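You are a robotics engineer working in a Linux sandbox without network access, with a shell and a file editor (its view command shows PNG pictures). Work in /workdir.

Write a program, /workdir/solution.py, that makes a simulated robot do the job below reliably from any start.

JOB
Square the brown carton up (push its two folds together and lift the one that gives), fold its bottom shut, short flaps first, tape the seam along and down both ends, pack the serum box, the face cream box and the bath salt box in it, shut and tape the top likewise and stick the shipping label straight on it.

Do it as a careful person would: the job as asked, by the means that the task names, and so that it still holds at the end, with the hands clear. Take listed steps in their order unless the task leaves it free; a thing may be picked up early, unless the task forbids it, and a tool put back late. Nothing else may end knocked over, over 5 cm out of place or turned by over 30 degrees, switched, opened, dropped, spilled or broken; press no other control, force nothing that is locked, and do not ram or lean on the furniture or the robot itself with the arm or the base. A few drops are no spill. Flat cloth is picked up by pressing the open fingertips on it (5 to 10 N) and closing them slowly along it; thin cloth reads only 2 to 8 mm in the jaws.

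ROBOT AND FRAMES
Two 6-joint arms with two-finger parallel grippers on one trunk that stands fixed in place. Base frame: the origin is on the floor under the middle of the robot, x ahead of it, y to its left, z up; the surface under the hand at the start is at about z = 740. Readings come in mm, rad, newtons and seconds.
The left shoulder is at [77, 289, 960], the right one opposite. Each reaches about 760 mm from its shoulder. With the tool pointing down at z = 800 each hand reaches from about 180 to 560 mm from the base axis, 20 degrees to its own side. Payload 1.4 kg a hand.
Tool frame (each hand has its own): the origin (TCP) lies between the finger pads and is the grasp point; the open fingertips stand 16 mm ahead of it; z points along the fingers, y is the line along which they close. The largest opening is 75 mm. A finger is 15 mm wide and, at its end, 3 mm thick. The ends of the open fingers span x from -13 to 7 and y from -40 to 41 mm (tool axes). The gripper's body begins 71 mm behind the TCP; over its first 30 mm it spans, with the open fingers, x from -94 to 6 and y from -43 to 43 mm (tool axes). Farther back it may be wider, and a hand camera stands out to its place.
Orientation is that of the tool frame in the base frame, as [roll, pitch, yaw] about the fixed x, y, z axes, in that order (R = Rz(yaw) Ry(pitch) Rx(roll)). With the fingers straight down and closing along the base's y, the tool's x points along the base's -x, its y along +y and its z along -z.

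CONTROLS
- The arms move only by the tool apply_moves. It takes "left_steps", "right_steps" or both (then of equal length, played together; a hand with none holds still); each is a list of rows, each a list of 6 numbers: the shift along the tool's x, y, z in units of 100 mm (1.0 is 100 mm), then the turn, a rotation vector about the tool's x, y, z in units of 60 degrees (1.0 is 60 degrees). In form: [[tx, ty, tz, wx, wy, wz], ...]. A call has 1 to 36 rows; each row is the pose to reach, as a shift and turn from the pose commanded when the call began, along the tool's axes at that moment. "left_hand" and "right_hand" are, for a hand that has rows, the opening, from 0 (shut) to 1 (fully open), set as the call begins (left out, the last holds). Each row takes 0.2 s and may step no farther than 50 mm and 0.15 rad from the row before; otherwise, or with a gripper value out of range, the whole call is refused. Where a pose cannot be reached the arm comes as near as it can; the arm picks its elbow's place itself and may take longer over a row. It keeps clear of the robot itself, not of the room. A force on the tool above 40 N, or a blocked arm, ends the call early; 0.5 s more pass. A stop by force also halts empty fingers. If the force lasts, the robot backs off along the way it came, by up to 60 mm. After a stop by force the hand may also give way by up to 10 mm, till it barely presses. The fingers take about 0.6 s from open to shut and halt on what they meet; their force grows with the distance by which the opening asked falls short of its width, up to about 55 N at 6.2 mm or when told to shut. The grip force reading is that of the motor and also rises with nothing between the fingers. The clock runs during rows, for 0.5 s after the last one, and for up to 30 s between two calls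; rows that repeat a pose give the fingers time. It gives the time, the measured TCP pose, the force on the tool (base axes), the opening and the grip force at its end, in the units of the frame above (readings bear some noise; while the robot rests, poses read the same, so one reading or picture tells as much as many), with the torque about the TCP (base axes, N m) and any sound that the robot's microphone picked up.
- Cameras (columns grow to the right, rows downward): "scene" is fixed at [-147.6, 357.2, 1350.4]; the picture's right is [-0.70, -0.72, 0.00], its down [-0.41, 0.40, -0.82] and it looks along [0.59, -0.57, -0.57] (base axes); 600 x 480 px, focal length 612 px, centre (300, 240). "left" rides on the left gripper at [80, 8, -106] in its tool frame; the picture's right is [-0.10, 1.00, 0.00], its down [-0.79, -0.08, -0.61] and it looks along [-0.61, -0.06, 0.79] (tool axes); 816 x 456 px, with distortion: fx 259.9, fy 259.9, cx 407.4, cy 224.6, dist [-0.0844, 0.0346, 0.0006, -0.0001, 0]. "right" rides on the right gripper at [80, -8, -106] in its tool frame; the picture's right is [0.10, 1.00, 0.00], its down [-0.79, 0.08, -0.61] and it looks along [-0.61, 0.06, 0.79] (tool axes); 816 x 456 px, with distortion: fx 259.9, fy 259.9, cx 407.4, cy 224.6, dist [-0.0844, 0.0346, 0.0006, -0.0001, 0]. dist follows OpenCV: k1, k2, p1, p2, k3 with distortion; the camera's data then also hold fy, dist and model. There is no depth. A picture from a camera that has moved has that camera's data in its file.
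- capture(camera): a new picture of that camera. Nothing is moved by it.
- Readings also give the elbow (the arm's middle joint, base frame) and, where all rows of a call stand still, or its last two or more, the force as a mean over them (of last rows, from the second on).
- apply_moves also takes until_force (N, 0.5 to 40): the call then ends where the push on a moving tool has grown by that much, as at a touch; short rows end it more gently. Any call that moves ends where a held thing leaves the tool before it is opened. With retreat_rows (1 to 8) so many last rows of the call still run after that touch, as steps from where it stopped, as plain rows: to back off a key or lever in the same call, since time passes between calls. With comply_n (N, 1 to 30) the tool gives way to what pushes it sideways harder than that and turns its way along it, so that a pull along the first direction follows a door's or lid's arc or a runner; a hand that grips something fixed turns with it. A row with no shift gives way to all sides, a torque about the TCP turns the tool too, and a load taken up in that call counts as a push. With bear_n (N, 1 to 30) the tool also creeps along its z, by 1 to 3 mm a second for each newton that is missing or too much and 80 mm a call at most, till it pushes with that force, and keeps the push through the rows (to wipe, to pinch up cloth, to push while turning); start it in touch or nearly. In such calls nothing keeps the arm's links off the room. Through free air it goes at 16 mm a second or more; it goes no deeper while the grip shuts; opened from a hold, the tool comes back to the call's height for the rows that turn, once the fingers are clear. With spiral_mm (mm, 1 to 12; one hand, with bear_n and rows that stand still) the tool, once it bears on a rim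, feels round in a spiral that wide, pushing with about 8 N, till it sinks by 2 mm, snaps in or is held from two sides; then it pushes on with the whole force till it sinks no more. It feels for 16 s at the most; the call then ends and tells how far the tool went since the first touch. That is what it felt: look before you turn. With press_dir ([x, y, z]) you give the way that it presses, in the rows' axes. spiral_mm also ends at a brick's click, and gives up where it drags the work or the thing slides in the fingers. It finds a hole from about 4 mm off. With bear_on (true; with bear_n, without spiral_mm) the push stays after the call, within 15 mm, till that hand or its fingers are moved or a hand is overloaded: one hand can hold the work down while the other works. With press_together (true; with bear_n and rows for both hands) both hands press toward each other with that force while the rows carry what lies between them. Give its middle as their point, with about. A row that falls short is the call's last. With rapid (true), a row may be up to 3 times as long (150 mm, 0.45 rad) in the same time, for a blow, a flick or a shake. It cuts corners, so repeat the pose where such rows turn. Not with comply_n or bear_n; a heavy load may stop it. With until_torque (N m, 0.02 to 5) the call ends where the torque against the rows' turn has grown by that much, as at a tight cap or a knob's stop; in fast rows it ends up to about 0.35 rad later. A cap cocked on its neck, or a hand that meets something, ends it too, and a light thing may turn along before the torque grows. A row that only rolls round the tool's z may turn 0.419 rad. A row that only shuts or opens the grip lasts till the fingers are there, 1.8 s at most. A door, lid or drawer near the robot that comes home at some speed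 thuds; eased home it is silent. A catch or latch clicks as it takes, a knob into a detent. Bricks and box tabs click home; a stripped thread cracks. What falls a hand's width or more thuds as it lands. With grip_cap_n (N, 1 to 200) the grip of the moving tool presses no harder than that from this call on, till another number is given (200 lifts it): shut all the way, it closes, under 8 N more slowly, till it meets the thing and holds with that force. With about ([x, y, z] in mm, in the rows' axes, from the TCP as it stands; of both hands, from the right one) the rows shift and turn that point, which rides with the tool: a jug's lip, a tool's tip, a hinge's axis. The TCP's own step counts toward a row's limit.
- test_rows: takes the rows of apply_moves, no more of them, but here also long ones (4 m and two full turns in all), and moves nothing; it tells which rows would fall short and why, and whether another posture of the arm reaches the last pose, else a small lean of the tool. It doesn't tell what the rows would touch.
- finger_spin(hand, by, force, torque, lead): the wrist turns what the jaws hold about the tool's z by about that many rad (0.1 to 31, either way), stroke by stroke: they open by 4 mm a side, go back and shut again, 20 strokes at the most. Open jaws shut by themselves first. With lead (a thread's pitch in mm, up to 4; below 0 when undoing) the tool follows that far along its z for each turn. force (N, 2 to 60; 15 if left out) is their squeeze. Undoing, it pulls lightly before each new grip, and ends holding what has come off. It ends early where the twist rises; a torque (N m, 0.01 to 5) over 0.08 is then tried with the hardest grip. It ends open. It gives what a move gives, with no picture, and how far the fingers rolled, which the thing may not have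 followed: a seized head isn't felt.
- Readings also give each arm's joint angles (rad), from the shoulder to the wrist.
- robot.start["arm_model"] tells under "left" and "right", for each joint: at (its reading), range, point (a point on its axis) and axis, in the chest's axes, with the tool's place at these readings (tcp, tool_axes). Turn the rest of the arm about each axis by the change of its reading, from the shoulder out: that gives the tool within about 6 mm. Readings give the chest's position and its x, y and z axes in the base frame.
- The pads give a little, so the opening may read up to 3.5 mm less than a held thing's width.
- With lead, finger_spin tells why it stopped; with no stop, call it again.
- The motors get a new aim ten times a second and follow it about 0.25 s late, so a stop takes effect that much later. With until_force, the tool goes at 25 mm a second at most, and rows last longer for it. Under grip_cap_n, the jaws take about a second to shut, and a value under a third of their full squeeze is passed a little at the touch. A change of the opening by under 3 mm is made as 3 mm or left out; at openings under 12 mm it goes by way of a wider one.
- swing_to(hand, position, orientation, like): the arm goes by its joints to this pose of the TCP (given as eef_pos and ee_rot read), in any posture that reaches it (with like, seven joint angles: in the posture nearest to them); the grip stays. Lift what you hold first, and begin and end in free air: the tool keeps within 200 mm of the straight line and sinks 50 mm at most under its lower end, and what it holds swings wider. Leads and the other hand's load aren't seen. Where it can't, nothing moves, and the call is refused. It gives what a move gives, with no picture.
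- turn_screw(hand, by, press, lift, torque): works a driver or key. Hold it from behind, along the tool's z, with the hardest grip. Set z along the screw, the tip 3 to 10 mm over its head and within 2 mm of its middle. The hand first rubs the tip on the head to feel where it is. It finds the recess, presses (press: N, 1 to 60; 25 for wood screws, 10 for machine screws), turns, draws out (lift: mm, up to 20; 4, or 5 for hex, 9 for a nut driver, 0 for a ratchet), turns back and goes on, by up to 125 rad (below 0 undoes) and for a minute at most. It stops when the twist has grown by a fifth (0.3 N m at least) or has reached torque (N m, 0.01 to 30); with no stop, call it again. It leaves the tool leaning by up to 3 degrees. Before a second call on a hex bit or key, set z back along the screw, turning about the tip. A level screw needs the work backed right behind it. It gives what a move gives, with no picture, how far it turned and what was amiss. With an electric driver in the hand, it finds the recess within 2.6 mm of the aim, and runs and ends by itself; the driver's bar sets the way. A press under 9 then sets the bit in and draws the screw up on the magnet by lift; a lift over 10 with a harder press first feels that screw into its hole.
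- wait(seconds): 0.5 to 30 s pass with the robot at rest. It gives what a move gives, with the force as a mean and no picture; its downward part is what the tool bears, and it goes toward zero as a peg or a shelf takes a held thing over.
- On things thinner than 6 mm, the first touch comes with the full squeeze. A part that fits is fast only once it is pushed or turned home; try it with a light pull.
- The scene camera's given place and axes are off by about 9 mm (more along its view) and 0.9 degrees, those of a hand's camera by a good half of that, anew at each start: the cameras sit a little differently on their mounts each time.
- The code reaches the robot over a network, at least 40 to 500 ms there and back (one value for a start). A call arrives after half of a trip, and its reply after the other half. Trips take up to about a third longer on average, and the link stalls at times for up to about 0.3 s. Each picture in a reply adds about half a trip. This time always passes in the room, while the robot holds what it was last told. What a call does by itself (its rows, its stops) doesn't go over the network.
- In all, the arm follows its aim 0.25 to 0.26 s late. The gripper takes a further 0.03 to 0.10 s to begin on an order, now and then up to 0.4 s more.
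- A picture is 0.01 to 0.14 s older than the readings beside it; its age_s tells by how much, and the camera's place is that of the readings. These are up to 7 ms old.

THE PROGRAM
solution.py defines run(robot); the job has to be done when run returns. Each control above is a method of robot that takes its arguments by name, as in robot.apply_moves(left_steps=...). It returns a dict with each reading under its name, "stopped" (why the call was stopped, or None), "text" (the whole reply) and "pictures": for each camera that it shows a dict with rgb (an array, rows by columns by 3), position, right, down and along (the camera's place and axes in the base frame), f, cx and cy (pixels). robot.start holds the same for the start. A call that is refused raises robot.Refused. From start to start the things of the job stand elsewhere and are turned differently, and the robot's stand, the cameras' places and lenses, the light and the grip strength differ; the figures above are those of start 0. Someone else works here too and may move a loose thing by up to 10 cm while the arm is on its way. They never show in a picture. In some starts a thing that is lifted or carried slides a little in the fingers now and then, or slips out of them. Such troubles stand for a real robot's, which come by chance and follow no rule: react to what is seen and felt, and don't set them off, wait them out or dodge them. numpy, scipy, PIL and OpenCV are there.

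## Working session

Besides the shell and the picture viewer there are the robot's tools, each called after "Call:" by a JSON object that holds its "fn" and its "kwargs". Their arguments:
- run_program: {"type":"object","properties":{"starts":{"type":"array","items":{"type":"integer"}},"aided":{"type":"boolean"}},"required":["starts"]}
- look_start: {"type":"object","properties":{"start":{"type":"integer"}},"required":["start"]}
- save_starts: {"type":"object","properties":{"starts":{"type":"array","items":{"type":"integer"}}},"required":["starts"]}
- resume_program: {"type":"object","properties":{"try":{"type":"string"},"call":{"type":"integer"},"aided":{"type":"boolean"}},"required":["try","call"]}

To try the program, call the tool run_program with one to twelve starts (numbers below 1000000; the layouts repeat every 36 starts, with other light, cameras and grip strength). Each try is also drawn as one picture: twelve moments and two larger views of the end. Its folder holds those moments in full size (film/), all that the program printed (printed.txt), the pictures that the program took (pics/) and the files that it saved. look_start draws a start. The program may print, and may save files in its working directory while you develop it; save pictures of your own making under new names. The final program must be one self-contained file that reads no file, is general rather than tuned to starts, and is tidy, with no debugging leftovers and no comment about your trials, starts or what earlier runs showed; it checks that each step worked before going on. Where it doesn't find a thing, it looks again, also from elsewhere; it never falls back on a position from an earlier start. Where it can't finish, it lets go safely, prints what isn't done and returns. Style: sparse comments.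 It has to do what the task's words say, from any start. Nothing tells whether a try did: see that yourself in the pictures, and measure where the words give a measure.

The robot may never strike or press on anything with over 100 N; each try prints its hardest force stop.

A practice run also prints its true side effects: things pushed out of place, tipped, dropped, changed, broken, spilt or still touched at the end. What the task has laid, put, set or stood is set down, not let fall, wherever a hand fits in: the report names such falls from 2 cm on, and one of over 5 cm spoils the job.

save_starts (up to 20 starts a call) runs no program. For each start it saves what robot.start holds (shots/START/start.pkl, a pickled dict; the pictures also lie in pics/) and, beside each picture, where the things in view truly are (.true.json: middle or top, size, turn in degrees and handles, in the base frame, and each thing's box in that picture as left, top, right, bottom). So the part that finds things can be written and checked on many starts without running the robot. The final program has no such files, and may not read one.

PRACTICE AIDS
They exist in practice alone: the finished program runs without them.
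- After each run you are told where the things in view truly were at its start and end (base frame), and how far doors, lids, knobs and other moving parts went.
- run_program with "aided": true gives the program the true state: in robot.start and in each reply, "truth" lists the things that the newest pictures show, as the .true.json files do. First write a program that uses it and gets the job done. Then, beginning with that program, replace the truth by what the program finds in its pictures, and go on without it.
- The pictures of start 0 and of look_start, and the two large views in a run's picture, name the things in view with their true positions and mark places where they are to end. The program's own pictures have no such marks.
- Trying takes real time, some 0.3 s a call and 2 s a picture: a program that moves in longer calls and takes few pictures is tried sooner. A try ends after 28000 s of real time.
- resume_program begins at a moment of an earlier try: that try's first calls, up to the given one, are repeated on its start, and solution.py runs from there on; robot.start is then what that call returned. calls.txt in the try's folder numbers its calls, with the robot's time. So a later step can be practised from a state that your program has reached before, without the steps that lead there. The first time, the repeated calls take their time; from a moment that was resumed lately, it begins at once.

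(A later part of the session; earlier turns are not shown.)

```bash
cd /workdir/lib; cat b5_look.py c_flaps.py d_tape.py j_job.py
```

```text
from b4_carton import *


# ---------------------------------------------------------------- looking

GAZE = unit([-0.3, 0.0, 0.95])
UNSEEN = [box([600, 0, TABLE], np.eye(3), [430, 1200, 100]), box([900, 0, 900], np.eye(3), [280, 1200, 200])]


def is_sure(name, share, count, score):
    return count > 8 and share > 0.33 and score > (0.27 if name == "flat carton" else 0.6)


class Finder(Mover):
    def __init__(self, robot):
        super().__init__(robot)
        self.places, self.clutter, self.carton, self.edge = {}, [], None, 150.0

    def things(self, *but):
        return self.clutter + [outline(name, p) for name, p in self.places.items() if name not in but]

    def room(self, *but):
        return TOP + self.things(*but)

    def around(self, *but):
        return self.room(*but) + (self.carton.bulk() if self.carton else [])

    def reach(self, hand, T, opening=None):
        """One hand goes to T while the other makes way."""
        self.travel(self.around(), {} if opening is None else {hand: opening}, **{hand: T, OTHER[hand]: resting_pose(OTHER[hand])})

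    def look(self, *hands):
        return [View(self.call("capture", camera=h)["pictures"][h], self.arms[h], self.arms[OTHER[h]]) for h in hands]

    def survey(self):
        """Looks the table over with both hands, calibrates the arms on these pictures and finds the things."""
        views = [View(self.robot.start["pictures"][h], self.arms[h], self.arms[OTHER[h]]) for h in HANDS]
        for q in SURVEY:
            self.travel(UNSEEN, **{h: fk(h, q) for h in HANDS})
            views += self.look(*HANDS)
        calibration = Calibration(views)
        calibration.solve()
        calibration.apply()
        balance(views)
        found = {name: find(views, name, [450, -150, 0], (260, 560), 180) for name in SHAPES}
        cloud = calibration.apply(levelling(views, {name: f[0] for name, f in found.items() if name != "label" and f[1] > 0.25}))
        found = {name: find(views, name, f[0], 15, 5) for name, f in found.items()}
        self.places = {name: f[0] for name, f in found.items()}
        self.edge = front_edge(views)
        self.clutter = clutter(views, cloud, self.things(), self.edge)
        self.surveyed(found, views)  #D
        for name, (_, *marks) in found.items():
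            if not is_sure(name, *marks):
                self.locate(name)

    def viewpoint(self, hand, target, far, other, slant, swing):
        side = unit(heading(bearing(root(hand) - target) + swing * SIDE[hand]) + slant * Z)
        R = POINTING[dot(POINTING @ GAZE, -side) > 0.8]
        scales = np.array([0.8, 1.0, 1.25])
        T = np.concatenate([pose(target - R @ (k * far * GAZE + nominal_mount(hand)[:3, 3]), R) for k in scales])
        w = Ways(self.arms[hand], T[:, None], self.arms[hand].width)
        w.bonus += 2.5 * dot(w.T[:, 0, :3, :3] @ GAZE, -side) - 0.5 * np.abs(w.T[:, 0, 2, 1]) - np.abs(np.log(scales))[w.index // len(R)]
        w.margins["other"] = ball_gap(w.balls[:, 0], other) / 45
        return w.clear("room", self.around(), 35).best()[0]

    def sight(self, target, far, hands=HANDS, slant=1.2, swing=0.0):
        """Pictures of a point, taken from above."""
        goals = {h: resting_pose(h) for h in HANDS}
        for h in hands:
            other = self.arms[OTHER[h]]
            goals[h] = self.viewpoint(h, target, far, other.balls(other.solve(goals[other.hand])[0]), slant, swing)
        self.travel(self.around(), **goals)
        return self.look(*hands)

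    def spot(self, name, views, span, turn=180):
        """Whether the pictures show a thing near its last place; if so, its place is renewed."""
        p, *marks = find(views, name, self.places[name], span, turn, self.carton.bulk() if self.carton else ())
        p, marks = self.spotted(name, views, span, turn, p, marks)  #D
        if is_sure(name, *marks):
            self.places[name] = p
        return is_sure(name, *marks)

    def locate(self, name):
        target = np.r_[self.places[name][:2], TABLE + 20]
        near = min(HANDS, key=lambda h: np.linalg.norm(target - root(h)))
        hands = HANDS if abs(target[1]) < 300 else [near]
        for span, slant, swing in ((130, 1.8, 0), (200, 2.5, 50), (400, 1.0, -40)):
            if self.spot(name, self.sight(target, 330, hands, slant, swing), span):
                return self.places[name]
        raise Failed(f"the {name} is not to be seen")

    def approach(self, name, go, hands, slack=12.0):
        """Goes to a thing and makes sure that it still lies there."""
        last = self.places[name]
        go()
        if not self.spot(name, self.look(*hands), 25, 14):
            self.locate(name)
            go()
        p = self.places[name]
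        if np.linalg.norm(p[:2] - last[:2]) + 1.5 * abs(wrap(p[2] - last[2], SHAPES[name].period)) > slack:
            raise Moved(f"the {name} has moved")

    def track(self):
        """Renews the carton's state."""
        c = self.carton
        for span, turn, slant, swing in ((50, 14, 1.2, 0), (140, 45, 1.6, 30), (200, 90, 0.9, -20)):
            views = self.sight(c.middle(), 340, HANDS, slant, swing)
            p, share, count = follow(views, c, span, turn, self.things())
            p, share, count = self.tracked(views, span, turn, p, share, count)  #D
            if share > 0.33 and count > 30:
                c.state = p
                return
        raise Failed("the carton is not to be seen")

    def approach_carton(self, go, hands):
        """Goes to the carton and makes sure that it still stands there."""
        c, last = self.carton, self.carton.state
        moved = lambda p: np.linalg.norm(p[:2] - last[:2]) + 2 * abs(p[2] - last[2]) > 12
        go()
        views = self.look(*hands)
        p, share, count = fit(views, c.model, last, c.spread, self.things(), (8, 5, 3.5))
        p, share, count = self.confirmed(views, p, share, count)  #D
        if count > 12 and (share < 0.25 or moved(p)):
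            self.track()
            if moved(c.state):
                raise Moved("the carton has moved")
            go()

    def withdraw(self):
        """Takes the empty hands back from whatever they touch."""
        free = [arm for arm in self.arms.values() if not len(arm.held)]
        for back in (0, 45):
            with contextlib.suppress(Stopped):
                goals = {arm.hand: arm.at @ pose([0, 0, -back]) for arm in free}
                goals = {h: shifted(T, 0.4 * back * Z) for h, T in goals.items() if self.arms[h].solve(shifted(T, 0.4 * back * Z))[1] > 0.02}
                grips = {arm.hand: min(arm.opening + 14, 75) for arm in free if not back}
                if goals or grips:
                    self.go(mm=15, rows=3, grips=grips, options=dict(grip_cap_n=200), **goals)

    def persist(self, act, review, done=None, tries=4):
        """Repeats act, and after it review, until done (or until act runs through)."""
        for _ in range(tries):
            if done and done():
                return
            try:
                act()
                if not done:
                    return
            except Moved as why:
                trace('MOVED', str(why))  #D
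                continue
            except Failed as why:
                trace('RETRY', str(why))  #D
                self.withdraw()
            review()
        if not (done and done()):
            raise Failed("it did not work in several tries")
from b5_look import *


# ---------------------------------------------------------------- the flaps

FOLDER = dict(L="left", B="left", R="right", F="right")
LONG_ANGLES = np.array([-3.0, 15, 30, 45, 65, 88])
SHORT_ANGLES = np.array([0.0, 25, 50, 75, 100, 128])


class Folder(Finder):
    def reach_flaps(self, opening, goals):
        grips, goals = dict.fromkeys(HANDS, opening), {FOLDER[k]: T for k, T in goals.items()}
        self.approach_carton(lambda: self.travel(self.around(), grips, **goals), HANDS)

    def spread(self):
        """Bends both long flaps outward, so that the short ones pass between them."""
        c, ways = self.carton, {}
        for name in "BF":
            (at, out, _), first = c.hinge(name), max(c.angle[name], 0.0)
            angles = np.array([first, first, -38.0])
            d, n = c.flap_axes(name, angles)
            T = fingertip_paths(at + 56 * d - 2 * n, -n, facing=-0.25)
            T[:, 0, :3, 3] += 36 * Z - (18 + 0.3 * first) * out
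            w = Ways(self.arms[FOLDER[name]], T).slope([c.flap(name, a) for a in angles[1:]], (1, 2), 0.3)
            ways[name] = w.clear("carton", c.parts(name), 15).clear("room", self.room(), 25)
        paths = dict(zip("BF", best_pair(ways["B"], ways["F"], (0, 1))))
        self.reach_flaps(0, {k: T[0] for k, T in paths.items()})
        out = {k: c.hinge(k)[1] for k in paths}
        self.go(mm=14, hold=3, **{FOLDER[k]: [shifted(T[0], -36 * Z), T[1], (T[2], 4.5 * out[k])] for k, T in paths.items()})
        self.show('spread')  #D
        self.go(**{FOLDER[k]: [shifted(T[1], -10 * out[k]), T[0]] for k, T in paths.items()})
        c.angle.update(F=-10.0, B=-10.0)

    def short_ways(self, c):
        grid = grid_of((-12, 0, 12, 24, 36), (-8, 0, 8, 16), (-12, -6, 0, 6, 12), (-14, 0, 14), (-34, -24))
        first, final, pitch, twist, aside = grid.T
        ways = []
        for name in "LR":
            at, out, _ = c.hinge(name)
            d, n = c.flap_axes(name, SHORT_ANGLES)
            lean = first[:, None] + (final - first)[:, None] * SHORT_ANGLES / SHORT_ANGLES[-1]
            R = rot(Z, twist)[:, None] @ rot(np.cross(Z, out), lean) @ rot(out, pitch)[:, None] @ frame(-Z, -c.across)
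            outward = np.sign(R[0, 0, :, 1] @ out)
            tips = np.tile(at + 55 * d + 3.5 * n, (len(grid), 1, 1))
            tips[:, -1] = at - 15 * out - 38 * Z - 29 * outward * R[:, -1, :, 1]
            w = Ways(self.arms[FOLDER[name]], pose(tips + aside[:, None, None] * c.across - R @ (TIP - 39 * outward * Y), R), 75)
            w.bonus -= 0.01 * (np.abs(twist) + np.abs(final) + 2 * np.maximum(-first, 0))[w.index]
            ways.append(w.clear("flaps", [c.flap(k, -12) for k in "FB"], 14).clear("room", self.room(), 25, [0, -1]))
        return ways

    def fold_short(self):
        """Each open hand bends a short flap in with its inner finger, then pinches it toward its wall."""
        c = self.carton
        paths = dict(zip("LR", best_pair(*self.short_ways(c), (-3, -2))))
        normals = {k: c.flap_axes(k, SHORT_ANGLES)[1] for k in paths}
        push = np.interp(SHORT_ANGLES, [0, 25, 100, 128], [0, 3.2, 4.2, 3.5])[:, None]
        self.reach_flaps(75, {k: shifted(T[0], 22 * normals[k][0]) for k, T in paths.items()})
        self.go(mm=12, **{FOLDER[k]: list(zip(T, -push * normals[k])) + [(T[-1], -2 * Z)] for k, T in paths.items()})
        self.show('in')  #D
        self.go(grips=dict.fromkeys(HANDS, 17), hold=6, options=dict(grip_cap_n=200))
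        self.show('pinched')  #D
        c.angle.update({k: 91.0 if self.arms[FOLDER[k]].opening < 28 else 72.0 for k in paths})
        self.go(grips=dict.fromkeys(HANDS, 75), hold=2)
        self.go(**{FOLDER[k]: [T[-2], shifted(T[1], 40 * Z)] for k, T in paths.items()})

    def long_ways(self, c):
        aside = dict(B=[-22, -22, -22, -22, -25, -30], F=[-16, -16, -16, -16, -13, -8])
        ways = []
        for name in "BF":
            at, out, _ = c.hinge(name)
            d, n = c.flap_axes(name, LONG_ANGLES)
            turns = rot(np.cross(out, Z), np.array([0.1, 0.25, 0.4])[:, None] * (LONG_ANGLES - LONG_ANGLES[-1]))
            w = Ways(self.arms[FOLDER[name]], fingertip_paths(at + np.outer(aside[name], c.u) + 61 * d + 2 * n, n, turns, 0.05))
            w.bonus -= 0.6 * np.maximum(-w.T[:, 1, :3, 2] @ out - 0.45, 0)
            w.slope([c.flap(name, a) for a in LONG_ANGLES], range(len(LONG_ANGLES)))
            ways.append(w.clear("carton", c.parts("BF"), 12, first=4).clear("room", self.room(), 25, [0, -1]))
        return ways

    def fold_long(self):
        """Both hands crease the long flaps together, so that their pushes balance, in steps that take up their lag."""
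        c = self.carton
        paths = dict(zip("BF", best_pair(*self.long_ways(c), (-3, -1))))
        self.reach_flaps(0, {k: shifted(T[0], (24 - 1.2 * min(c.angle[k], -5)) * c.hinge(k)[1]) for k, T in paths.items()})
        self.go(mm=14, **{FOLDER[k]: T[0] for k, T in paths.items()})
        now, force, normal = dict.fromkeys(paths, LONG_ANGLES[0]), dict.fromkeys(paths, 4.5), lambda k, angle: c.flap_axes(k, angle)[1]
        for _ in range(12):
            least = min(now.values())
            if least > LONG_ANGLES[-1] - 6:
                break
            target = min(least + 16 + max(least - 35, 0) / 2, LONG_ANGLES[-1])
            at = np.interp(target, LONG_ANGLES, np.arange(len(LONG_ANGLES)) - 1e-6)
            aims = {k: blend(T[int(at)], T[int(at) + 1], at % 1) for k, T in paths.items()}
            self.go(mm=14, **{FOLDER[k]: (T, -force[k] * normal(k, (target + now[k]) / 2)) for k, T in aims.items()})
            for k, T in aims.items():
                arm = self.arms[FOLDER[k]]
                now[k] = target - np.degrees((put(arm.at, TIP) - put(T, TIP)) @ normal(k, target) / 60)
                force[k] = np.clip(-arm.exerted() @ normal(k, now[k]) + 0.5, 3, 11)
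            self.show(f"{target:.0f} " + str({k: (round(now[k]), round(float(force[k]), 1)) for k in now}))  #D
        self.go(**{FOLDER[k]: [T[i] for i in (4, 3) if i <= at] + [shifted(T[min(2, int(at))], 35 * Z)] for k, T in paths.items()})
        c.angle.update({k: 0.5 * angle for k, angle in now.items()})

    def folded(self, names, least):
        return min(self.carton.angle[k] for k in names) > least

    def open_wide(self):
        self.persist(self.spread, self.track, lambda: max(self.carton.angle[k] for k in "FB") < -3)

    def fold_flaps(self):
        def short():
            self.open_wide()
            self.fold_short()

        def long():
            if self.folded("F", 5) or self.folded("B", 5):
                short()
                self.track()
            self.fold_long()

        self.persist(short, self.track, lambda: self.folded("LR", 82))
        self.persist(long, self.track, lambda: self.folded("FB", 32))
from c_flaps import *


# ---------------------------------------------------------------- the tape gun

ROLLER = np.array([141.5, -50.5, 29.0])
GUN_BALLS = np.array([[141.5, -50.5, 29, 24], [118, -26, 29, 26], [-45, -17, 29, 21], [-90, -17, 29, 21], [-138, -17, 29, 21]] +
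                     [[*(26 * heading(a) + [36.5, 9, 29]), 32] for a in range(0, 360, 72)])
# The roller's way in legs of (along the carton, height over the rim, pitch of the handle, push along, push down).
TAPE_RUN = dict(near=[(160, -68, 85, 0, 0)],
                up=[(131, -66, 85, 0, 0), (125.5, -62, 85, -4, -0.5), (125.5, -58, 85, -5, -1), (125.5, -5, 85, -4.5, -1)],
                over=[(124, 9, 85, -3, -1.5), (119, 18, 85, -1, -1), (106, 18, 85, -0.5, 0), (100, 15, 85, -0.5, 5), (45, 15, 88, -0.5, 8)],
                along=[(-30, 15, 70, 0, 8), (-100, 15, 42, 0, 7), (-110, 15, 40, 0, 5), (-120, 15, 39, -1, 2.5), (-132, 13, 38, -1, 0)],
                off=[(-133, -8, 37, 0, 0)],
                down=[(-125.5, -10, 37, 4.5, 0.5), (-125.5, -13, 37, 4.5, 0.5), (-125.5, -66, 37, 4.5, 0.5)],
                cut=[(-125.5, up, pitch, 4.5, 0.5) for up, pitch in ((-69, 49), (-70, 55), (-69, 59), (-66, 62), (-62, 65))],
                away=[(-165, -50, 55, 0, 0), (-170, 25, 60, 0, 0)])


def gun_grasp(flipped=1, along=-55.0, tilt=15.0):
    return pose(np.multiply.outer(along, X) + [0, -17, 22], rot(Y, -tilt) @ frame(-Z, -X) @ rot(Z, 180 * flipped))


def moved_balls(T, balls):
    points = T[..., None, :3, 3] + spun(T[..., None, :, :], balls[:, :3])
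    return np.concatenate([points, np.broadcast_to(balls[:, 3:], points.shape[:-1] + (1,))], -1)


TAPING = gun_grasp()
CARRYING = gun_grasp(*grid_of((0, 1), (-55, -75), (0, 10, 20, 30)).T)


class Taper(Folder):
    def carry_ways(self, places):
        """Ways to grasp the gun where it lies and to let it go at each of the places."""
        ends = np.stack(np.broadcast_arrays(placed(self.places["gun"]), placed(places)), 1)
        T = (ends[:, None] @ CARRYING[:, None]).reshape(-1, 2, 4, 4)
        w = Ways(self.right, np.concatenate([T, T @ pose([0, 0, -70])], 1), 46, len(T))
        w.bonus = -0.5 * np.abs(dot(w.T[:, 0, :3, 2], heading(self.places["gun"][2])) - 0.2)
        return w.clear("room", self.things("gun", "flat carton"), 20)

    def parking(self):
        """A place for the gun, away from the work, where the hand can take it the way that it tapes."""
        now = self.places["gun"]
        P = grid_of(np.arange(max(self.edge + 75, 330), 540, 30), np.arange(now[1] - 80, -520, 30), range(0, 80, 10))
        T = placed(P) @ TAPING
        w = Ways(self.right, np.stack([T, T @ pose([0, 0, -70])], 1), 46, len(P)).clear("room", self.things("gun", "flat carton"), 20)
        balls = moved_balls(placed(P), GUN_BALLS)
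        margin = np.min([w.by_group(len(P), 1), self.carry_ways(P).by_group(len(P), len(CARRYING)), clearance(balls, self.things("gun")) / 20], 0)
        best = np.argmax(np.minimum(margin, 1.1) - 0.002 * np.maximum((balls[..., 1] + balls[..., 3]).max(1), -640) + 0.05 * np.minimum(margin, 2))
        trace('parking', P[best], margin[best])  #D
        return P[best]

    def take_gun(self, grasp):
        at = lambda: placed(self.places["gun"]) @ grasp
        self.approach("gun", lambda: self.reach("right", at() @ pose([0, 0, -70]), 46), ["right"], 18)
        T, D = at(), inv(grasp)
        self.go(mm=20, right=[T @ pose([0, 0, -45]), T])
        self.go(grips=dict(right=0), hold=3, options=dict(grip_cap_n=200))
        self.show('gun gripped')  #D
        if not 15 < self.right.opening < 28:
            raise Failed("the gun is not in the hand")
        self.grasp, self.gun_place = grasp, self.places.pop("gun")
        self.right.hold(moved_balls(D, GUN_BALLS), 5.0, put(D, [10, 0, 25]), put(D, ROLLER))
        self.right.width = 24.0
        self.go(mm=25, right=shifted(T, 80 * Z))

    def put_gun(self, place):
        T = placed(place) @ self.grasp
        self.travel(self.around(), right=shifted(T, 70 * Z))
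        self.go(mm=14, hold=1, right=[shifted(T, 12 * Z), (T, -2 * Z)])
        self.right.release()
        self.places["gun"] = place
        self.go(rows=2, right=T)
        self.go(grips=dict(right=46), hold=2)
        self.go(right=T @ pose([0, 0, -70]))

    def drop_check(self):
        """After a mishap with the gun: lays it down, or finds it if it has left the hand."""
        if len(self.right.held) and self.right.opening > 15:
            return self.put_gun(self.gun_place)
        if len(self.right.held):
            gun = self.right.at @ inv(self.grasp)
            self.places["gun"] = np.r_[gun[:2, 3], bearing(gun[:3, 0])]
            self.right.release()
            self.withdraw()
        self.locate("gun")

    def move_gun(self, place):
        def act():
            w = self.carry_ways(place[None])
            w.best()
            self.take_gun(CARRYING[w.index[0]])
            self.put_gun(place)

        def review():
            if len(self.right.held) or not self.spot("gun", self.look("right"), 25, 14):
                self.drop_check()

        there = lambda p: np.linalg.norm(p[:2] - place[:2]) < 18 and abs(wrap(p[2] - place[2])) < 7
        self.persist(act, review, lambda: there(self.places["gun"]))

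    def gun_gap(self, w, key, run):
        return np.min([ball_gap(w.balls[:, key], one) for one in self.right.balls(self.right.solve(np.array(run))[0])], 0)

    def hold_ways(self, c, run):
        """Where the left hand can press both long flaps down, a finger on each, clear of the gun's run."""
        flip, lean, side, twist = grid_of((1, -1), (20, 30, 40, 50), (-6, 0, 6), (-12, 0, 12)).T
        R = rot(Z, twist) @ rot(-c.v, lean) @ rot(c.u, side) @ frame(-Z, flip[:, None] * c.u)
        w = Ways(self.left, pose(c.point(-68, 0) + np.array([62, 5])[:, None] * Z - (R @ TIP)[:, None], R[:, None]), 30)
        w.bonus -= (0.04 * np.abs(side) + 0.02 * np.abs(twist) + 0.01 * lean)[w.index]
        w.margins["gun"] = self.gun_gap(w, 1, run) / 45
        return w.clear("room", self.room(), 25)

    def beside_ways(self, c, run):
        """Where the left hand can press on the far flap while the gun passes."""
        w = Ways(self.left, np.concatenate([fingertip_paths(c.point(u, 57, 3)[None], Z[None], facing=0.6) for u in (-75, -45, -15)]))
        w.margins["gun"] = (self.gun_gap(w, 0, run) + 8) / 40
        w.bonus += -0.5 * w.T[:, 0, 2, 2] - 0.3 * apart(w.T[:, 0], self.left.goal)[1]
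        return w.slope([c.flap("B", 90)], [0]).clear("room", self.room(), 25)

    def tape_run(self, c):
        def key(u, up, pitch, along, down):
            R = frame(-c.v, np.cos(np.radians(pitch)) * c.u - np.sin(np.radians(pitch)) * Z)
            return pose(c.point(u, 0, up - 1) - R @ ROLLER, R) @ TAPING, along * c.u - down * Z

        return {name: [key(*k) for k in leg] for name, leg in TAPE_RUN.items()}

    def lay_tape(self):
        """While the left hand holds the flaps shut, the gun rolls up one end wall, along the seam and down the other."""
        c = self.carton
        run = self.tape_run(c)
        poses = lambda *legs: [T for leg in legs for T, _ in run[leg]]
        above, down = self.hold_ways(c, poses("up", "over")).best()
        self.approach_carton(lambda: self.travel(self.around(), dict(left=72), left=above), ["left"])
        self.go(mm=10, left=[(blend(above, down, 0.4), -4 * Z), (down, -12 * Z)])
        self.go(grips=dict(left=26), hold=2, left=(down, -14 * Z))
        self.show('held')  #D
        if self.left.at[2, 3] > down[2, 3] + 12:
            raise Failed("the flaps do not go down")
        c.angle.update(F=90.0, B=90.0)
        self.travel(self.around(), right=poses("near")[0])
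        self.heard = ""
        for leg in ("up", "over"):
            self.go(mm=10, right=run[leg])
            self.roller(leg)  #D
        if "rip" not in self.heard:
            raise Failed("the tape does not take")
        press = self.beside_ways(c, poses("over")[-1:] + poses("along", "down", "cut")).best()[0]
        self.go(mm=10, left=[down, shifted(down, 22 * Z)])
        self.go(grips=dict(left=0), left=shifted(press, 22 * Z))
        self.go(mm=10, rows=2, left=[press, (press, -12 * Z)])
        for leg in ("along", "off", "down"):
            self.go(mm=10, right=run[leg])
            self.roller(leg)  #D
        for T, force in run["cut"] + [(T, 1.8 * force) for T, force in run["cut"][1:]]:
            if self.heard.endswith("snap"):
                break
            self.go(right=(T, force))
            self.roller('cut')  #D
        if not self.heard.endswith("snap"):
            raise Failed("the tape is not cut")
        self.go(mm=14, right=run["away"])
        self.go(left=[press, shifted(press, 35 * Z)])
        self.taped = True

    def tape(self):
        def act():
            if not len(self.right.held):
                T = placed(self.places["gun"]) @ TAPING
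                if self.right.solve(np.array([T, T @ pose([0, 0, -70])]))[1].min() < 0.08:
                    self.move_gun(self.parking())
                self.take_gun(TAPING)
            self.lay_tape()
            self.put_gun(self.gun_place)

        def review():
            if len(self.right.held) or not self.spot("gun", self.look("right"), 25, 14):
                self.back_off()
                self.drop_check()
            self.track()

        self.taped = False
        self.persist(act, review, lambda: self.taped and self.folded("FB", 80))

    def back_off(self):
        """Takes the gun straight up and off the carton."""
        if len(self.right.held) and self.right.opening > 15:
            at = self.right.at
            off = put(at, self.right.lever) - self.carton.point(0, 0, -150)
            with contextlib.suppress(Stopped):
                self.go(mm=12, right=[at, shifted(at, 45 * unit(off))])
from i_label import *


# ---------------------------------------------------------------- the job

class Job(Labeller):
    carried = None

    def pack_all(self):
        self.open_wide()
        for name in PACKED:
            self.pack(name)

    def steps(self):
        return [("finding the things", self.survey),
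                ("squaring the carton up", self.square_up),
                ("folding its bottom shut", self.fold_flaps),
                ("taping its bottom", self.tape),
                ("turning it upright", self.turn_over),
                ("packing the boxes", self.pack_all),
                ("folding its top shut", self.fold_flaps),
                ("taping its top", self.tape),
                ("sticking the label on", self.label)]

    def tidy_up(self):
        """Sets down what the hands hold, puts the gun back and takes the hands away."""
        chores = [("setting the box down", lambda: self.carried and self.box_check(self.carried[1])),
                  ("laying the tape gun down", lambda: len(self.right.held) and (self.back_off(), self.drop_check())),
                  ("putting the tape gun back", lambda: hasattr(self, "gun_home") and self.move_gun(self.gun_home)),
                  ("clearing the hands", lambda: self.travel(self.around(), **{h: resting_pose(h) for h in HANDS}))]
        return [name for name, chore in chores if not self.works(name, chore)]

    def works(self, name, step):
        try:
            trace('=====', name)  #D
            step()
            return True
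        except (Failed, self.robot.Refused) as why:
            print(f"{name} failed: {why}")
            return False

    def run(self):
        steps = self.steps()
        while steps and self.works(*steps[0]):
            steps.pop(0)
        if steps:
            self.works("letting go", self.withdraw)
        undone = [name for name, _ in steps] + self.tidy_up()
        print("not done: " + ", ".join(undone) if undone else "done")


def run(robot):
    Job(robot).run()
```

```bash
cd /workdir/lib; cat f_turn.py g_pack.py h_square.py
```

```text
from d_tape import *


# ---------------------------------------------------------------- turning and shifting the carton

MOVABLE = ("flat carton", *SIZES)
CORNERS = np.array([[x, y, z] for x in (-113.5, 113.5) for y in (-78.5, 78.5) for z in (-54, 126)])
# Places of the standing carton at which both arms can fold and tape it, the handiest first.
STANDS = np.array([[445, -180, -52], [440, -200, -53], [430, -220, -55], [418, -238, -57], [405, -252, -58.0]])


def rolled(yaw, roll):
    """The carton's axes; at a roll of 90 it stands bottom up, at 180 it lies open to the robot."""
    return rot(heading(yaw), -roll) @ np.column_stack([heading(yaw), -Z, heading(yaw + 90)])


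def resting(corners, R):
    return TABLE - (corners @ R.T)[:, 2].min()


def ground_balls(u0, u1, v0, v1, up=10.0):
    """Small spheres along the outline of a rectangle."""
    P = pieces(rectangle(u0, u1, v0, v1, up))[0]
    return np.c_[P, np.full(len(P), 5.0)]


class Turner(Taper):
    def choose_stand(self):
        gap = clearance(moved_balls(placed(STANDS), ground_balls(-114, 114, -79, 79)), self.things(*MOVABLE))
        self.stand = STANDS[np.argmax(np.minimum(gap, 50) - 3 * np.arange(len(STANDS)))]
        trace('stand', self.stand, gap)  #D

    def tip_ways(self, place, rim, *but):
        grid = grid_of((8, 16, 24), (-30, -15, 0, 15, 30), (1, -1), (-15, 0, 15))
        first, skew, flip, aside = grid[grid[:, 1] * grid[:, 2] >= -15].T
        corners, keys = CORNERS * [1, 1, 0] + np.outer(np.where(CORNERS[:, 2] > 0, 126, TABLE + 50 - rim), Z), []
        for roll, share, lift in ((0, 1, 0), (15, 0.7, 0), (35, 0.3, 10), (60, 0.1, 12), (88, -0.25, 14), (90, -0.25, -2)):
            x, y, yaw = place + (self.stand - place) * roll / 90
            K = rolled(yaw, 180 + roll)
            H = rot(heading(yaw), -share * first) @ K
            R = rot(H[:, :, 1], skew) @ frame(-H[:, :, 2], -flip[:, None] * H[:, :, 0])
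            hinge = np.r_[x, y, resting(corners, K) + lift] + K @ [0, 76.75, 50.5] + np.outer(aside, K[:, 0])
            if not keys:
                keys += [pose(hinge + 58 * K[:, 2] + back * R[:, :, 2], R) for back in (-60, 0)]
            keys.append(pose(hinge + 58 * rot(heading(yaw), -0.7 * share * first) @ K[:, 2], R))
        w = Ways(self.right, np.stack(keys, 1), 40)
        w.bonus -= (0.015 * first + 0.005 * np.abs(skew) + 0.005 * np.abs(aside))[w.index]
        return w.clear("room", self.room(*but), 25)

    def tip_up(self):
        """Takes the lying carton by its upper flap and stands it up, that flap on top."""
        c = self.carton
        T = self.tip_ways(c.state[:3], c.rim).best()
        self.approach_carton(lambda: self.reach("right", T[0], 46), ["right"])
        self.go(mm=15, right=T[1])
        self.go(rows=3, hold=1, grips=dict(right=0), options=dict(grip_cap_n=25), right=[T[1], T[2]])
        self.show('gripped')  #D
        self.go(mm=16, rad=0.08, hold=1, right=T[3:])
        self.show('stands')  #D
        self.carton = Carton(self.stand, c.rim)
        self.go(grips=dict(right=40), hold=3, options=dict(grip_cap_n=200))
        self.go(mm=20, right=shifted(T[-1], 65 * Z))

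    def lying_place(self, *but):
        """Where the carton can be laid down and taken up again."""
        P = grid_of(np.arange(max(self.edge + 135, 440), 545, 20), np.arange(-300, -110, 30), (-90, -78, -65))
        margin = np.minimum(clearance(moved_balls(placed(P), ground_balls(-125, 125, -140, 75)), self.things(*but)) / 30, 1.2)
        cost = np.linalg.norm(P - self.stand, axis=1) / 500
        for i in np.flatnonzero(margin > 0.5 * margin.max()):
            margin[i] = min(margin[i], self.tip_ways(P[i], ON_BOTTOM, *but).margin())
        trace('lying', P[np.argmax(margin - cost)], margin[np.argmax(margin - cost)])  #D
        return P[np.argmax(margin - cost)]

    def lay_over(self, place, squeeze=5.0):
        """Pinches both end walls and rolls the carton away from the robot onto its side."""
        c, pivot, yaw = self.carton, np.array([0.0, 50.0, 6.0]), place[2]
        end = place[:2] + (rolled(yaw, 180) @ pivot)[:2]
        stages = [(c.centre + (rolled(c.yaw, 90) @ pivot)[:2], c.yaw, 90, 0)]
        stages += [(end + s * heading(yaw + 90)[:2], yaw, roll, push)
                   for roll, s, push in ((90, -105, 0), (108, -105, 0.3), (128, -58, 1), (150, 8, 1), (165, 12, 0.3), (180, 0, 0.3))]
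        P = np.array([np.r_[p, resting(CORNERS - pivot, rolled(y, roll))] for p, y, roll, _ in stages])
        yaws, rolls, push = np.array([s[1:] for s in stages], float).T
        walls = [box(p + rolled(y, r) @ ([0, 0, 36] - pivot), rolled(y, r), [113.5, 85, 95]) for p, y, r in zip(P, yaws, rolls)]
        along = np.interp(rolls, [90, 140, 180], [-0.6, 0.4, 0])
        turns = np.array([rot(Z, k * (yaws - yaw)) @ rot(heading(yaw), -a * along) for k in (1, 0.6) for a in (0, 20, 40)])
        paths, out = {}, {h: -SIDE[h] * heading(yaws) for h in HANDS}
        for h, n in out.items():
            w = Ways(self.arms[h], fingertip_paths(P + 113.5 * n, n, turns, 0.2))
            w.margins["corner"] = np.abs(dot(w.T[..., :3, 1], n)).min(1) / 0.4
            w.bonus += 0.6 * rotvec(w.T[:, 1, :3, :3] @ np.swapaxes(w.T[:, 3, :3, :3], 1, 2)) @ heading(yaw)
            paths[h] = w.slope(walls, range(len(P))).clear("room", self.room(), 20).best()
        near = {h: shifted(T[0], 30 * out[h][0]) for h, T in paths.items()}
        self.approach_carton(lambda: self.travel(self.around(), dict.fromkeys(HANDS, 0), **near), HANDS)
        self.go(mm=12, **{h: shifted(T[0], 3 * out[h][0]) for h, T in paths.items()})
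        keys = {h: [(T, -squeeze * n - p * Z) for T, n, p in zip(paths[h], out[h], push)] for h in HANDS}
        self.go(rows=4, hold=1, **{h: k[0] for h, k in keys.items()})
        self.show('pinch')  #D
        self.carton = Lying(place, ON_BOTTOM)
        self.go(mm=16, hold=1, **{h: k[1:] for h, k in keys.items()})
        self.show('lying')  #D
        self.go(rows=3, **{h: [T[-1], shifted(T[-1], 30 * out[h][-1] + 10 * Z)] for h, T in paths.items()})

    def shift_ways(self, hand, c, goal):
        skew, flip, aside = grid_of((-30, -15, 0, 15, 30), (1, -1), (-30, 0, 30)).T
        paths = []
        for name in "FB":
            keys = []
            for one in (c, goal):
                d, n = one.flap_axes(name, c.angle[name])
                T = pose(one.hinge(name)[0] + 45 * d + np.outer(aside, one.u), rot(n, skew) @ frame(-d, flip[:, None] * one.u))
                keys += [T @ pose([0, 0, -62]), T][::1 if one is c else -1]
            paths.append(np.stack(keys, 1))
        w = Ways(self.arms[hand], np.concatenate(paths), 36)
        w.bonus -= np.tile(0.006 * np.abs(skew) + 0.006 * np.abs(aside), 2)[w.index]
        return w.clear("flaps", [c.flap(k) for k in "LR"], 15, [0, 1]).clear("room", self.room(), 25)

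    def shift(self):
        """Slides the standing carton to its place by one of its long flaps."""
        c = self.carton
        w = max((self.shift_ways(h, c, Carton(self.stand, c.rim)) for h in HANDS), key=lambda w: w.score()[0])
        hand, T = w.arm.hand, w.best()
        self.approach_carton(lambda: self.reach(hand, T[0], 36), [hand])
        self.go(mm=18, **{hand: T[1]})
        self.go(grips={hand: 0}, hold=4, options=dict(grip_cap_n=25))
        self.go(mm=10, rad=0.05, hold=1, **{hand: [shifted(T[1], 4 * Z), shifted(T[2], 4 * Z), T[2]]})
        self.show('shifted')  #D
        c.state = np.r_[self.stand, c.state[3:]]
        self.go(grips={hand: 36}, hold=2, options=dict(grip_cap_n=200))
        self.go(mm=22, **{hand: T[3]})

    def track_either(self, *others):
        """Tracks the carton, and failing that, tries the other ways in which it may have come to rest."""
        for c in (self.carton, *others):
            self.carton = c
            with contextlib.suppress(Failed):
                return self.track()
        raise Failed("the carton is not to be seen")

    def stand_up(self):
        lying = self.carton
        self.persist(self.tip_up, lambda: self.track_either(lying), lambda: not isinstance(self.carton, Lying))
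        placed_well = lambda: np.linalg.norm(self.carton.centre - self.stand[:2]) < 16 and abs(self.carton.yaw - self.stand[2]) < 3.5
        self.persist(self.shift, self.track, placed_well)

    def turn_over(self):
        standing, place = self.carton, self.lying_place()
        self.persist(lambda: self.lay_over(place), lambda: self.track_either(standing), lambda: isinstance(self.carton, Lying))
        self.stand_up()
from f_turn import *


# ---------------------------------------------------------------- the boxes

# Each box's turn and its way down as (height over the floor, across the carton, lean). The short flaps need both ends free.
PACKED = {"bath salt box": (180, [(198, 8, 20), (143, 16, 24), (93, 28, 26), (22, 37, 26), (0, 38, 26)]),
          "face cream box": (180, [(198, -5, 12), (143, -10, 6), (93, -16, 2), (30, -19, 0), (0, -12, 0)]),
          "serum box": (-90, [(198, -5, 0), (143, -5, 0), (93, -5, 0), (63, -5, 0), (41, -5, 0)])}
FLOOR = TABLE + 7


def box_grasps(size, tilts, leans=(0,), offsets=(0,)):
    """Tool poses round the box's middle, closing across its width."""
    turns = (0, 90, 180, 270) if size[0] == size[1] else (0, 180)
    grid = grid_of(turns, tilts, leans, offsets)
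    turn, tilt, lean, offset = grid.T
    T = pose(np.outer(offset, X) + (size[2] / 2 - 3) * Z, rot(X, lean) @ rot(Y, tilt) @ frame(-Z, X))
    return pose(R=rot(Z, turn)) @ T, grid


def box_balls(size):
    r = min(size[1], size[2]) / 2
    return np.array([[x, y, 0, r * 1.15] for x in np.linspace(-1, 1, 3) * (size[0] / 2 - r) for y in (r - size[1] / 2, size[1] / 2 - r)])


def box_at(name, p):
    return placed(p, TABLE + SIZES[name][2] / 2)


def gape(name, spare=22):
    return min(SIZES[name][1] + spare, 75)


class Packer(Turner):
    def pick_ways(self, hand, name, places, G, boxes):
        T = (box_at(name, places)[..., None, :, :] @ G).reshape(-1, 4, 4)
        w = Ways(self.arms[hand], np.stack([T @ pose([0, 0, -55]), T], 1), gape(name), len(T))
        return w.clear("room", boxes, 10)

    def packing(self, name, c):
        """Grasps of a box and, for each, the right hand's best way down into the carton."""
        size, (turn, way) = SIZES[name], PACKED[name]
        G, grid = box_grasps(size, (-10, -5, 0, 5, 10), offsets=(8, 16) if turn < 0 else (-8, 0, 8))
        keys = []
        for height, across, lean in way:
            R = rot(c.u, lean) @ rot(Z, c.yaw + turn)
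            keys.append(pose(np.r_[c.point(0, across)[:2], FLOOR + height + np.abs(R[2]) @ size / 2], R))
        w = Ways(self.right, np.array(keys)[None] @ (pose(R=rot(Z, -grid[:, 0])) @ G)[:, None], gape(name, 9))
        w.bonus = -0.01 * np.abs(grid[w.index][:, [1, 3]]).sum(1)
        w.clear("carton", c.parts(), 7)
        return G[w.index], w

    def pack_plan(self, name):
        G, into = self.packing(name, self.carton)
        w = self.pick_ways("right", name, self.places[name], G, self.around(name))
        w.margins["into"] = 1.3 + 2 * (into.score()[w.index] - into.score().max())
        w.prune()
        trace('pack', name, w, (into, w.index[0]))  #D
        return w.margin(), G[w.index[0]], into.T[w.index[0]]

    def restow(self, name, zones, urge):
        """Moves a box to a spot outside the zones; urge is how much it counts that the right hand can pack it from there."""
        size, now, boxes = SIZES[name], self.places[name], self.around(name)
        P = grid_of(np.arange(self.edge + 50, 560, 25), np.arange(-90, self.leftmost + 130, 25), range(0, 90 if size[0] == size[1] else 180, 30))
        balls = moved_balls(box_at(name, P), box_balls(size))
        gap = np.minimum(clearance(balls, boxes[1:]), clearance(balls, zones) + 18)
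        P, gap = P[gap > min(18, gap.max() - 1)], gap[gap > min(18, gap.max() - 1)]
        upright = self.carton or Carton(self.stand, ON_BOTTOM, F=-10, B=-10)
        G, into = self.packing(name, upright)
        G = G[into.score() > into.score().max() - 0.02][:4]
        later = self.pick_ways("right", name, P, G, self.room(name, "flat carton") + upright.bulk()).by_group(len(P), len(G))
        worth = urge * (later > 0.7) * np.minimum(later, 1.2) + np.minimum(gap, 40) / 100 - np.linalg.norm((P - now)[:, :2], axis=1) / 1000
        order = np.argsort(-worth)[:60]
        P, worth = np.r_[P[order], P[order] + 180 * Z], np.tile(worth[order], 2)
        G, grid = box_grasps(size, (0, 15, 30, 45), (-12, 0, 12), (0,) if size[0] < 80 else (-15, 0, 15))
        level = pose(G[:, :3, 3], rot(Z, grid[:, 0]) @ rot(X, -grid[:, 2]) @ rot(Z, -grid[:, 0]) @ G[:, :3, :3])
        plans = []
        for hand in HANDS:
            up = self.pick_ways(hand, name, now, G, boxes)
            up.bonus = -np.abs(grid[up.index]) @ [0, 0.004, 0.03, 0.005]
            up.prune(8)
            down = self.pick_ways(hand, name, P, level[up.index], boxes)
            i, j = np.divmod(down.index, len(up.index))
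            down.margins["pick"], down.bonus = up.margin(j), up.bonus[j] + worth[i]
            i, j = divmod(down.prune().index[0], len(up.index))
            plans.append((down.score()[0] - 9 * (down.margin() < 0), down, G[up.index[j]], P[i]))
        _, down, grasp, spot = max(plans, key=lambda plan: plan[0])
        hand, (above, T) = down.arm.hand, down.best()
        trace('restow', name, hand, spot)  #D
        self.pick(hand, name, grasp)
        self.travel(self.around(), **{hand: shifted(T, 45 * Z)})
        self.let_go(hand, name, [above, shifted(T, 14 * Z), T], 22)
        self.places[name] = spot

    def pick(self, hand, name, grasp):
        arm, size, at = self.arms[hand], SIZES[name], lambda: box_at(name, self.places[name]) @ grasp
        self.approach(name, lambda: self.reach(hand, at() @ pose([0, 0, -55]), gape(name)), [hand], 16)
        T, D = at(), inv(grasp)
        self.go(mm=20, **{hand: [T @ pose([0, 0, -40]), T]})
        self.go(grips={hand: 0}, hold=6, options=dict(grip_cap_n=12))
        self.show('grip')  #D
        if abs(arm.opening - size[1] + 1) > 6:
            raise Failed(f"the {name} is not in the hand")
        arm.hold(moved_balls(D, box_balls(size)), 1.0, D[:3, 3])
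        arm.width, self.carried = size[1], (arm, name, T, self.places.pop(name))
        self.go(mm=25, **{hand: shifted(T, 50 * Z)})

    def let_go(self, hand, name, path, spare):
        arm = self.arms[hand]
        self.go(mm=16, **{hand: list(path[1:-1])})
        self.go(mm=8, hold=1, **{hand: (path[-1], -2 * Z)})
        self.show('down')  #D
        if arm.at[2, 3] > path[-1][2, 3] + 16:
            self.go(mm=22, **{hand: list(path[-2::-1])})
            raise Failed(f"the {name} does not go down")
        arm.release()
        self.carried = None
        self.go(grips={hand: gape(name, spare)}, hold=3, options=dict(grip_cap_n=200), **{hand: path[-1]})
        self.go(mm=22, **{hand: list(path[-2::-1])})

    def box_check(self, name):
        """After a mishap with a box: puts it back, or finds it if it has left the hand."""
        if self.carried:
            (arm, _, T, place), self.carried = self.carried, None
            if arm.opening > SIZES[name][1] - 8:
                self.go(**{arm.hand: shifted(arm.at, np.clip(self.carton.rim + 135 - arm.at[2, 3], 0, 200) * Z if self.over_carton(arm) else 0)})
                self.travel(self.around(), **{arm.hand: shifted(T, 45 * Z)})
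                self.let_go(arm.hand, name, [T @ pose([0, 0, -55]), shifted(T, 14 * Z), T], 22)
                self.places[name] = place
                return
            arm.release()
            if self.over_carton(arm):
                return
            self.places[name] = np.r_[arm.at[:2, 3], place[2]]
        if name in self.places:
            self.locate(name)

    def over_carton(self, arm):
        c = self.carton
        return c and (np.abs((arm.at[:3, 3] - c.point(0, 0)) @ np.c_[c.u, c.v]) < [105, 70]).all()

    def clear_away(self, zones):
        blocks = lambda name: clearance(moved_balls(box_at(name, self.places[name]), box_balls(SIZES[name])), zones) < -4
        for name in sorted(SIZES, key=lambda name: -self.places[name][1]):
            self.persist(lambda: self.restow(name, zones, 0.8), lambda: (self.carried or blocks(name)) and self.box_check(name),
                         lambda: not blocks(name))

    def pack(self, name):
        def act():
            if self.pack_plan(name)[0] < 0.55:
                self.restow(name, [], 3.0)
            _, grasp, path = self.pack_plan(name)
            self.pick("right", name, grasp)
            self.travel(self.around(), right=path[0])
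            self.let_go("right", name, path, 9)

        def review():
            self.box_check(name)
            self.track()

        self.persist(act, review, lambda: name not in self.places, 5)
from g_pack import *


# ---------------------------------------------------------------- squaring the carton up

FLAT_MIDDLE = pose([75, 0, 0])
FLAT_BALLS = ground_balls(-110, 260, -126, 126)
OPENING_ANGLES = np.array([0.0, 30, 60, 90, 108, 136])


def backing_poses():
    """The left fingertips on the table at the near fold, in the flat carton's frame."""
    tilt, pitch, twist = grid_of((32, 40), (0, 12), (-15, 0, 15)).T
    R = rot(Z, twist) @ rot(X, pitch) @ rot(Y, -tilt) @ frame(-Z, -Y)
    return touching(np.array([[-134.0, 0, 35], [-112, 0, 0]]), Z, R[:, None]), -0.01 * (tilt + pitch + np.abs(twist))


def lifting_poses(angles):
    """The right fingertips at the far fold as it rises."""
    pitch, twist = grid_of((0, 12, 24), (-15, 0, 15)).T
    a, lean = np.radians(angles), np.interp(angles, [80, 108], [0, 25])
    tips = np.c_[112 + 150 * np.cos(a) + np.interp(angles, [0, 15], [0, 3]) + 0.15 * lean, 0 * a, np.maximum(150 * np.sin(a) - 2.5, 2)]
    R = rot(Y, -lean) @ (rot(Z, twist) @ rot(X, pitch))[:, None] @ frame(-Z, -Y)
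    return touching(tips, Z, R), -0.01 * (pitch + np.abs(twist))


def between(a, b, steps):
    """Places of the flat carton on its way from a to each of b, turning about its middle."""
    a, b = (np.r_["-1", p[..., :2] + 75 * heading(p[..., 2])[..., :2], p[..., 2:]] for p in (a, b))
    P = a + np.linspace(0, 1, steps)[:, None] * (b - a)[..., None, :]
    return P - 75 * heading(P[..., 2])


class Squarer(Packer):
    def square_ways(self, places, *but):
        ways = []
        for arm, (local, bonus) in ((self.left, backing_poses()), (self.right, lifting_poses(OPENING_ANGLES))):
            T = (placed(places)[..., None, None, :, :] @ local).reshape(-1, local.shape[1], 4, 4)
            w = Ways(arm, T, 0.0, len(T))
            w.bonus, w.size = bonus[w.index % len(local)], len(local)
            ways.append(w.clear("room", self.things("flat carton", *but), 20, slice(2)))
        return ways

    def flat_margins(self, P, *but):
        """How well the carton can be squared up and tipped at each of these places."""
        things = self.things("flat carton", *but)
        support = np.minimum(P[:, 0] - 85, np.minimum(P[:, 0] - 135 * heading(P[:, 2])[:, 0], P[:, 0] + 200 * heading(P[:, 2])[:, 0]) - 10)
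        margin = np.min([w.by_group(len(P), w.size) for w in self.square_ways(P, *but)] +
                        [1 + (support - self.edge) / 30, clearance(moved_balls(placed(P), ground_balls(-175, 100, -126, 126, 55)), things) / 15], 0)
        for i in np.flatnonzero(margin > min(0.6, margin.max() - 0.1)):
            margin[i] = min(margin[i], self.tip_ways(P[i] - 20 * heading(P[i, 2]), ON_FLAPS, "flat carton", *but).margin() + 0.1)
        return margin

    def flat_place(self):
        now = self.places["flat carton"]
        P = np.r_[[now], grid_of(range(430, 531, 25), range(-375, -90, 25), (-98, -90, -82, -74, -66))]
        path = moved_balls(placed(between(now, P, 5)), FLAT_BALLS)
        gaps = clearance(path, self.things(*MOVABLE))
        margin = np.minimum(self.flat_margins(P, *SIZES), 1 + np.min(gaps - np.minimum(gaps[:, :1], 25), 1) / 15)
        in_the_way = sum(clearance(path, [outline(name, self.places[name])]).min(1) < 10 for name in SIZES)
        in_the_way = in_the_way + sum(np.linalg.norm(P[:, :2] - 170 * heading(P[:, 2])[:, :2] - self.places[name][:2], axis=1) < 105 for name in SIZES)
        worth = np.minimum(margin, 1.05) - 0.03 * in_the_way - np.linalg.norm((P - now) * [1, 1, 2], axis=1) / 2000 - np.abs(P[:, 2] + 75) / 400
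        worth[0] += 0.15
        trace('flat', now, P[worth.argmax()], margin[worth.argmax()])  #D
        return P[worth.argmax()]

    def drag_ways(self, hand, path, spots):
        points = [(placed(path) @ np.r_[u, v, 11, 1])[:, :3] for u, v in spots]
        w = Ways(self.arms[hand], np.concatenate([fingertip_paths(p, np.tile(Z, (len(p), 1)), facing=0.6) for p in points]))
        w.bonus -= 0.8 * w.T[:, 0, 2, 2]
        return w.clear("room", self.things("flat carton"), 20).slope([outline("flat carton", p) for p in path], range(len(path)), 0.1)

    def drag(self, goal):
        """Slides the flat carton under the fingertips: with both hands, which turns it too, or else with the right."""
        now = self.places["flat carton"]
        path = between(now, goal, 4)
        ways = [self.drag_ways("left", path, [(-75, -25), (-75, 25), (-30, 0)]), self.drag_ways("right", path, [(225, 0), (170, 0)])]
        if min(w.margin() for w in ways) > 0.35:
            paths = dict(zip(HANDS, best_pair(*ways, (0, -1))))
        else:
            path = between(now, path[-1] + 75 * (heading(goal[2]) - heading(now[2])) + (now - goal) * Z, 4)
            paths = dict(right=self.drag_ways("right", path, [(75, 0)]).best())
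        above = {"left": resting_pose("left"), **{h: shifted(T[0], 45 * Z) for h, T in paths.items()}}
        self.approach("flat carton", lambda: self.travel(self.around(), dict.fromkeys(paths, 0), **above), list(paths), 25)
        self.go(mm=12, rows=3, **{h: [T[0], (T[0], -6 * Z)] for h, T in paths.items()})
        pull = {h: 2 * unit(T[-1][:3, 3] - T[0][:3, 3] + 1e-3) for h, T in paths.items()}
        self.go(mm=14, hold=2, **{h: [(K, pull[h] - 6 * Z) for K in T[1:-1]] + [(T[-1], -6 * Z)] for h, T in paths.items()})
        self.show('dragged')  #D
        self.places["flat carton"] = path[-1]
        self.go(rows=2, **{h: [T[-1], shifted(T[-1], 45 * Z)] for h, T in paths.items()})

    def arrange(self):
        """Makes room: the gun and the boxes go aside, and the flat carton to where both hands reach its folds."""
        self.leftmost = max(self.places[name][1] for name in SIZES)
        self.gun_home = self.places["gun"]
        self.move_gun(self.parking())
        self.choose_stand()
        goal, now = self.flat_place(), self.places["flat carton"]
        zone = lambda p, middle, half: (placed(p) @ pose([*middle, 0]), np.array([*half, 60.0]))
        zones = [zone(goal, (-150, 0), (75, 85)), zone(goal, (50, 0), (225, 140)), zone(self.stand, (0, 0), (150, 115)),
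                 zone(self.lying_place(*MOVABLE), (0, -32), (150, 130))]
        self.clear_away(zones + [zone(p, (75, 0), (193, 134)) for p in between(now, goal, 5)[1:]])

        def well_placed():
            p = self.places["flat carton"]
            return np.linalg.norm((p - goal) * [1, 1, 2]) < 12 or self.flat_margins(p[None])[0] > 0.7

        self.persist(lambda: self.drag(goal), lambda: self.locate("flat carton"), well_placed, 5)

    def square(self):
        """Pushes the two folds together, lifts the far one and takes it past upright, since the creases spring back."""
        flat = self.carton is None
        place, first = (self.places["flat carton"], 0.0) if flat else (self.carton.state[:3], 90 - self.carton.shear)
        F, u = placed(place), heading(place[2])
        left, right = self.square_ways(place[None])
        above, back = left.best()
        right.best()
        lifted = lambda angle: F @ lifting_poses(np.array([angle]))[0][right.index[0], 0]
        near = dict(left=above, right=shifted(lifted(first), 24 * u + 35 * Z))
        go = lambda: self.travel(self.around(), dict.fromkeys(HANDS, 0), **near)
        self.approach("flat carton", go, HANDS, 7) if flat else self.approach_carton(go, HANDS)
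        self.go(mm=12, left=[shifted(back, -22 * u), (shifted(back, -22 * u), -4 * Z)], right=shifted(lifted(first), 24 * u))
        self.go(rows=4, hold=1, left=(back, 4 * u - 5 * Z), right=(lifted(first), -(5 if flat else 1) * u))
        self.show('touch')  #D
        if flat:
            back = pose(self.left.at[:3, 3], back[:3, :3])
            fold = pose(self.right.at[:3, 3], lifted(0)[:3, :3])
            slip = (fold[:3, 3] - lifted(0)[:3, 3]) @ u
            F = shifted(F, slip * u)
            for force, lift in ((8, 10), (11, 20), (15, 20), (19, 20), (23, 21), (27, 24)):
                self.go(rows=2, left=(back, force * u - (5 + force / 10) * Z), right=(shifted(fold, lift * Z), (0.5 + force * lift / 370) * Z - force * u))
                self.show(f'{force}')  #D
                went = self.right.at[:3, 3] - fold[:3, 3]
                if went @ u < -25:
                    raise Failed("the fingers slip off the fold")
                if went[2] > lift + 7:
                    break
            first = np.degrees(np.arcsin(np.clip(went[2] / 150, 0.15, 0.9)))
        push = lambda angle, force: (lifted(angle), -force * unit(u * (220 + 150 * np.cos(np.radians(angle))) + 150 * np.sin(np.radians(angle)) * Z))
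        self.go(rows=4, left=(back, 4 * u - 4 * Z), right=push(first + 1, 4))
        self.show('eased')  #D
        self.carton = Lying(np.r_[F[:2, 3], place[2]], ON_FLAPS)
        self.places.pop("flat carton", None)
        self.go(left=(back, 2 * u - 4 * Z), right=[push(a, 3) for a in np.arange(90, first + 4, -10.0)[::-1]] + [(lifted(99), -2 * u - Z)])
        self.show('99')  #D
        self.go(left=[shifted(back, 10 * Z - 14 * u), shifted(back, 70 * Z - 60 * u), shifted(back, 150 * Z - 130 * u)])
        self.go(right=[(lifted(108), -2 * u - 2 * Z)] + [(lifted(a), -0.5 * u - 3 * Z) for a in (117, 126, 136)], hold=1)
        self.show('136')  #D
        self.call("wait", seconds=self.creasing)
        self.creasing += 8
        self.go(right=[shifted(lifted(a), 4 * u) for a in range(126, 69, -11)] + [shifted(lifted(70), 25 * u + 40 * Z)])

    def track_squared(self):
        c = self.carton
        if c is None:
            return self.locate("flat carton")
        views = self.sight(c.middle(), 340)
        fits = []
        for shear in (0, 15, 35, 55):
            c.state = np.r_[c.state[:3], shear, 0, 0, 0, 0]
            fits.append(follow(views, c, 60, 12, self.things()))
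            fits[-1] = self.tracked(views, 60, 12, *fits[-1])  #D
            if fits[-1][1] > 0.45:
                break
        c.state, share, _ = max(fits, key=lambda f: f[1])
        if share < 0.33:
            self.places["flat carton"], self.carton = c.state[:3], None
            if not self.spot("flat carton", views, 130, 30):
                self.carton = Lying(self.places.pop("flat carton"), ON_FLAPS)
                self.track()

    def square_up(self):
        self.arrange()
        self.creasing = 9.0
        self.persist(self.square, self.track_squared, lambda: self.carton and self.carton.shear < 4)
        self.stand_up()
```

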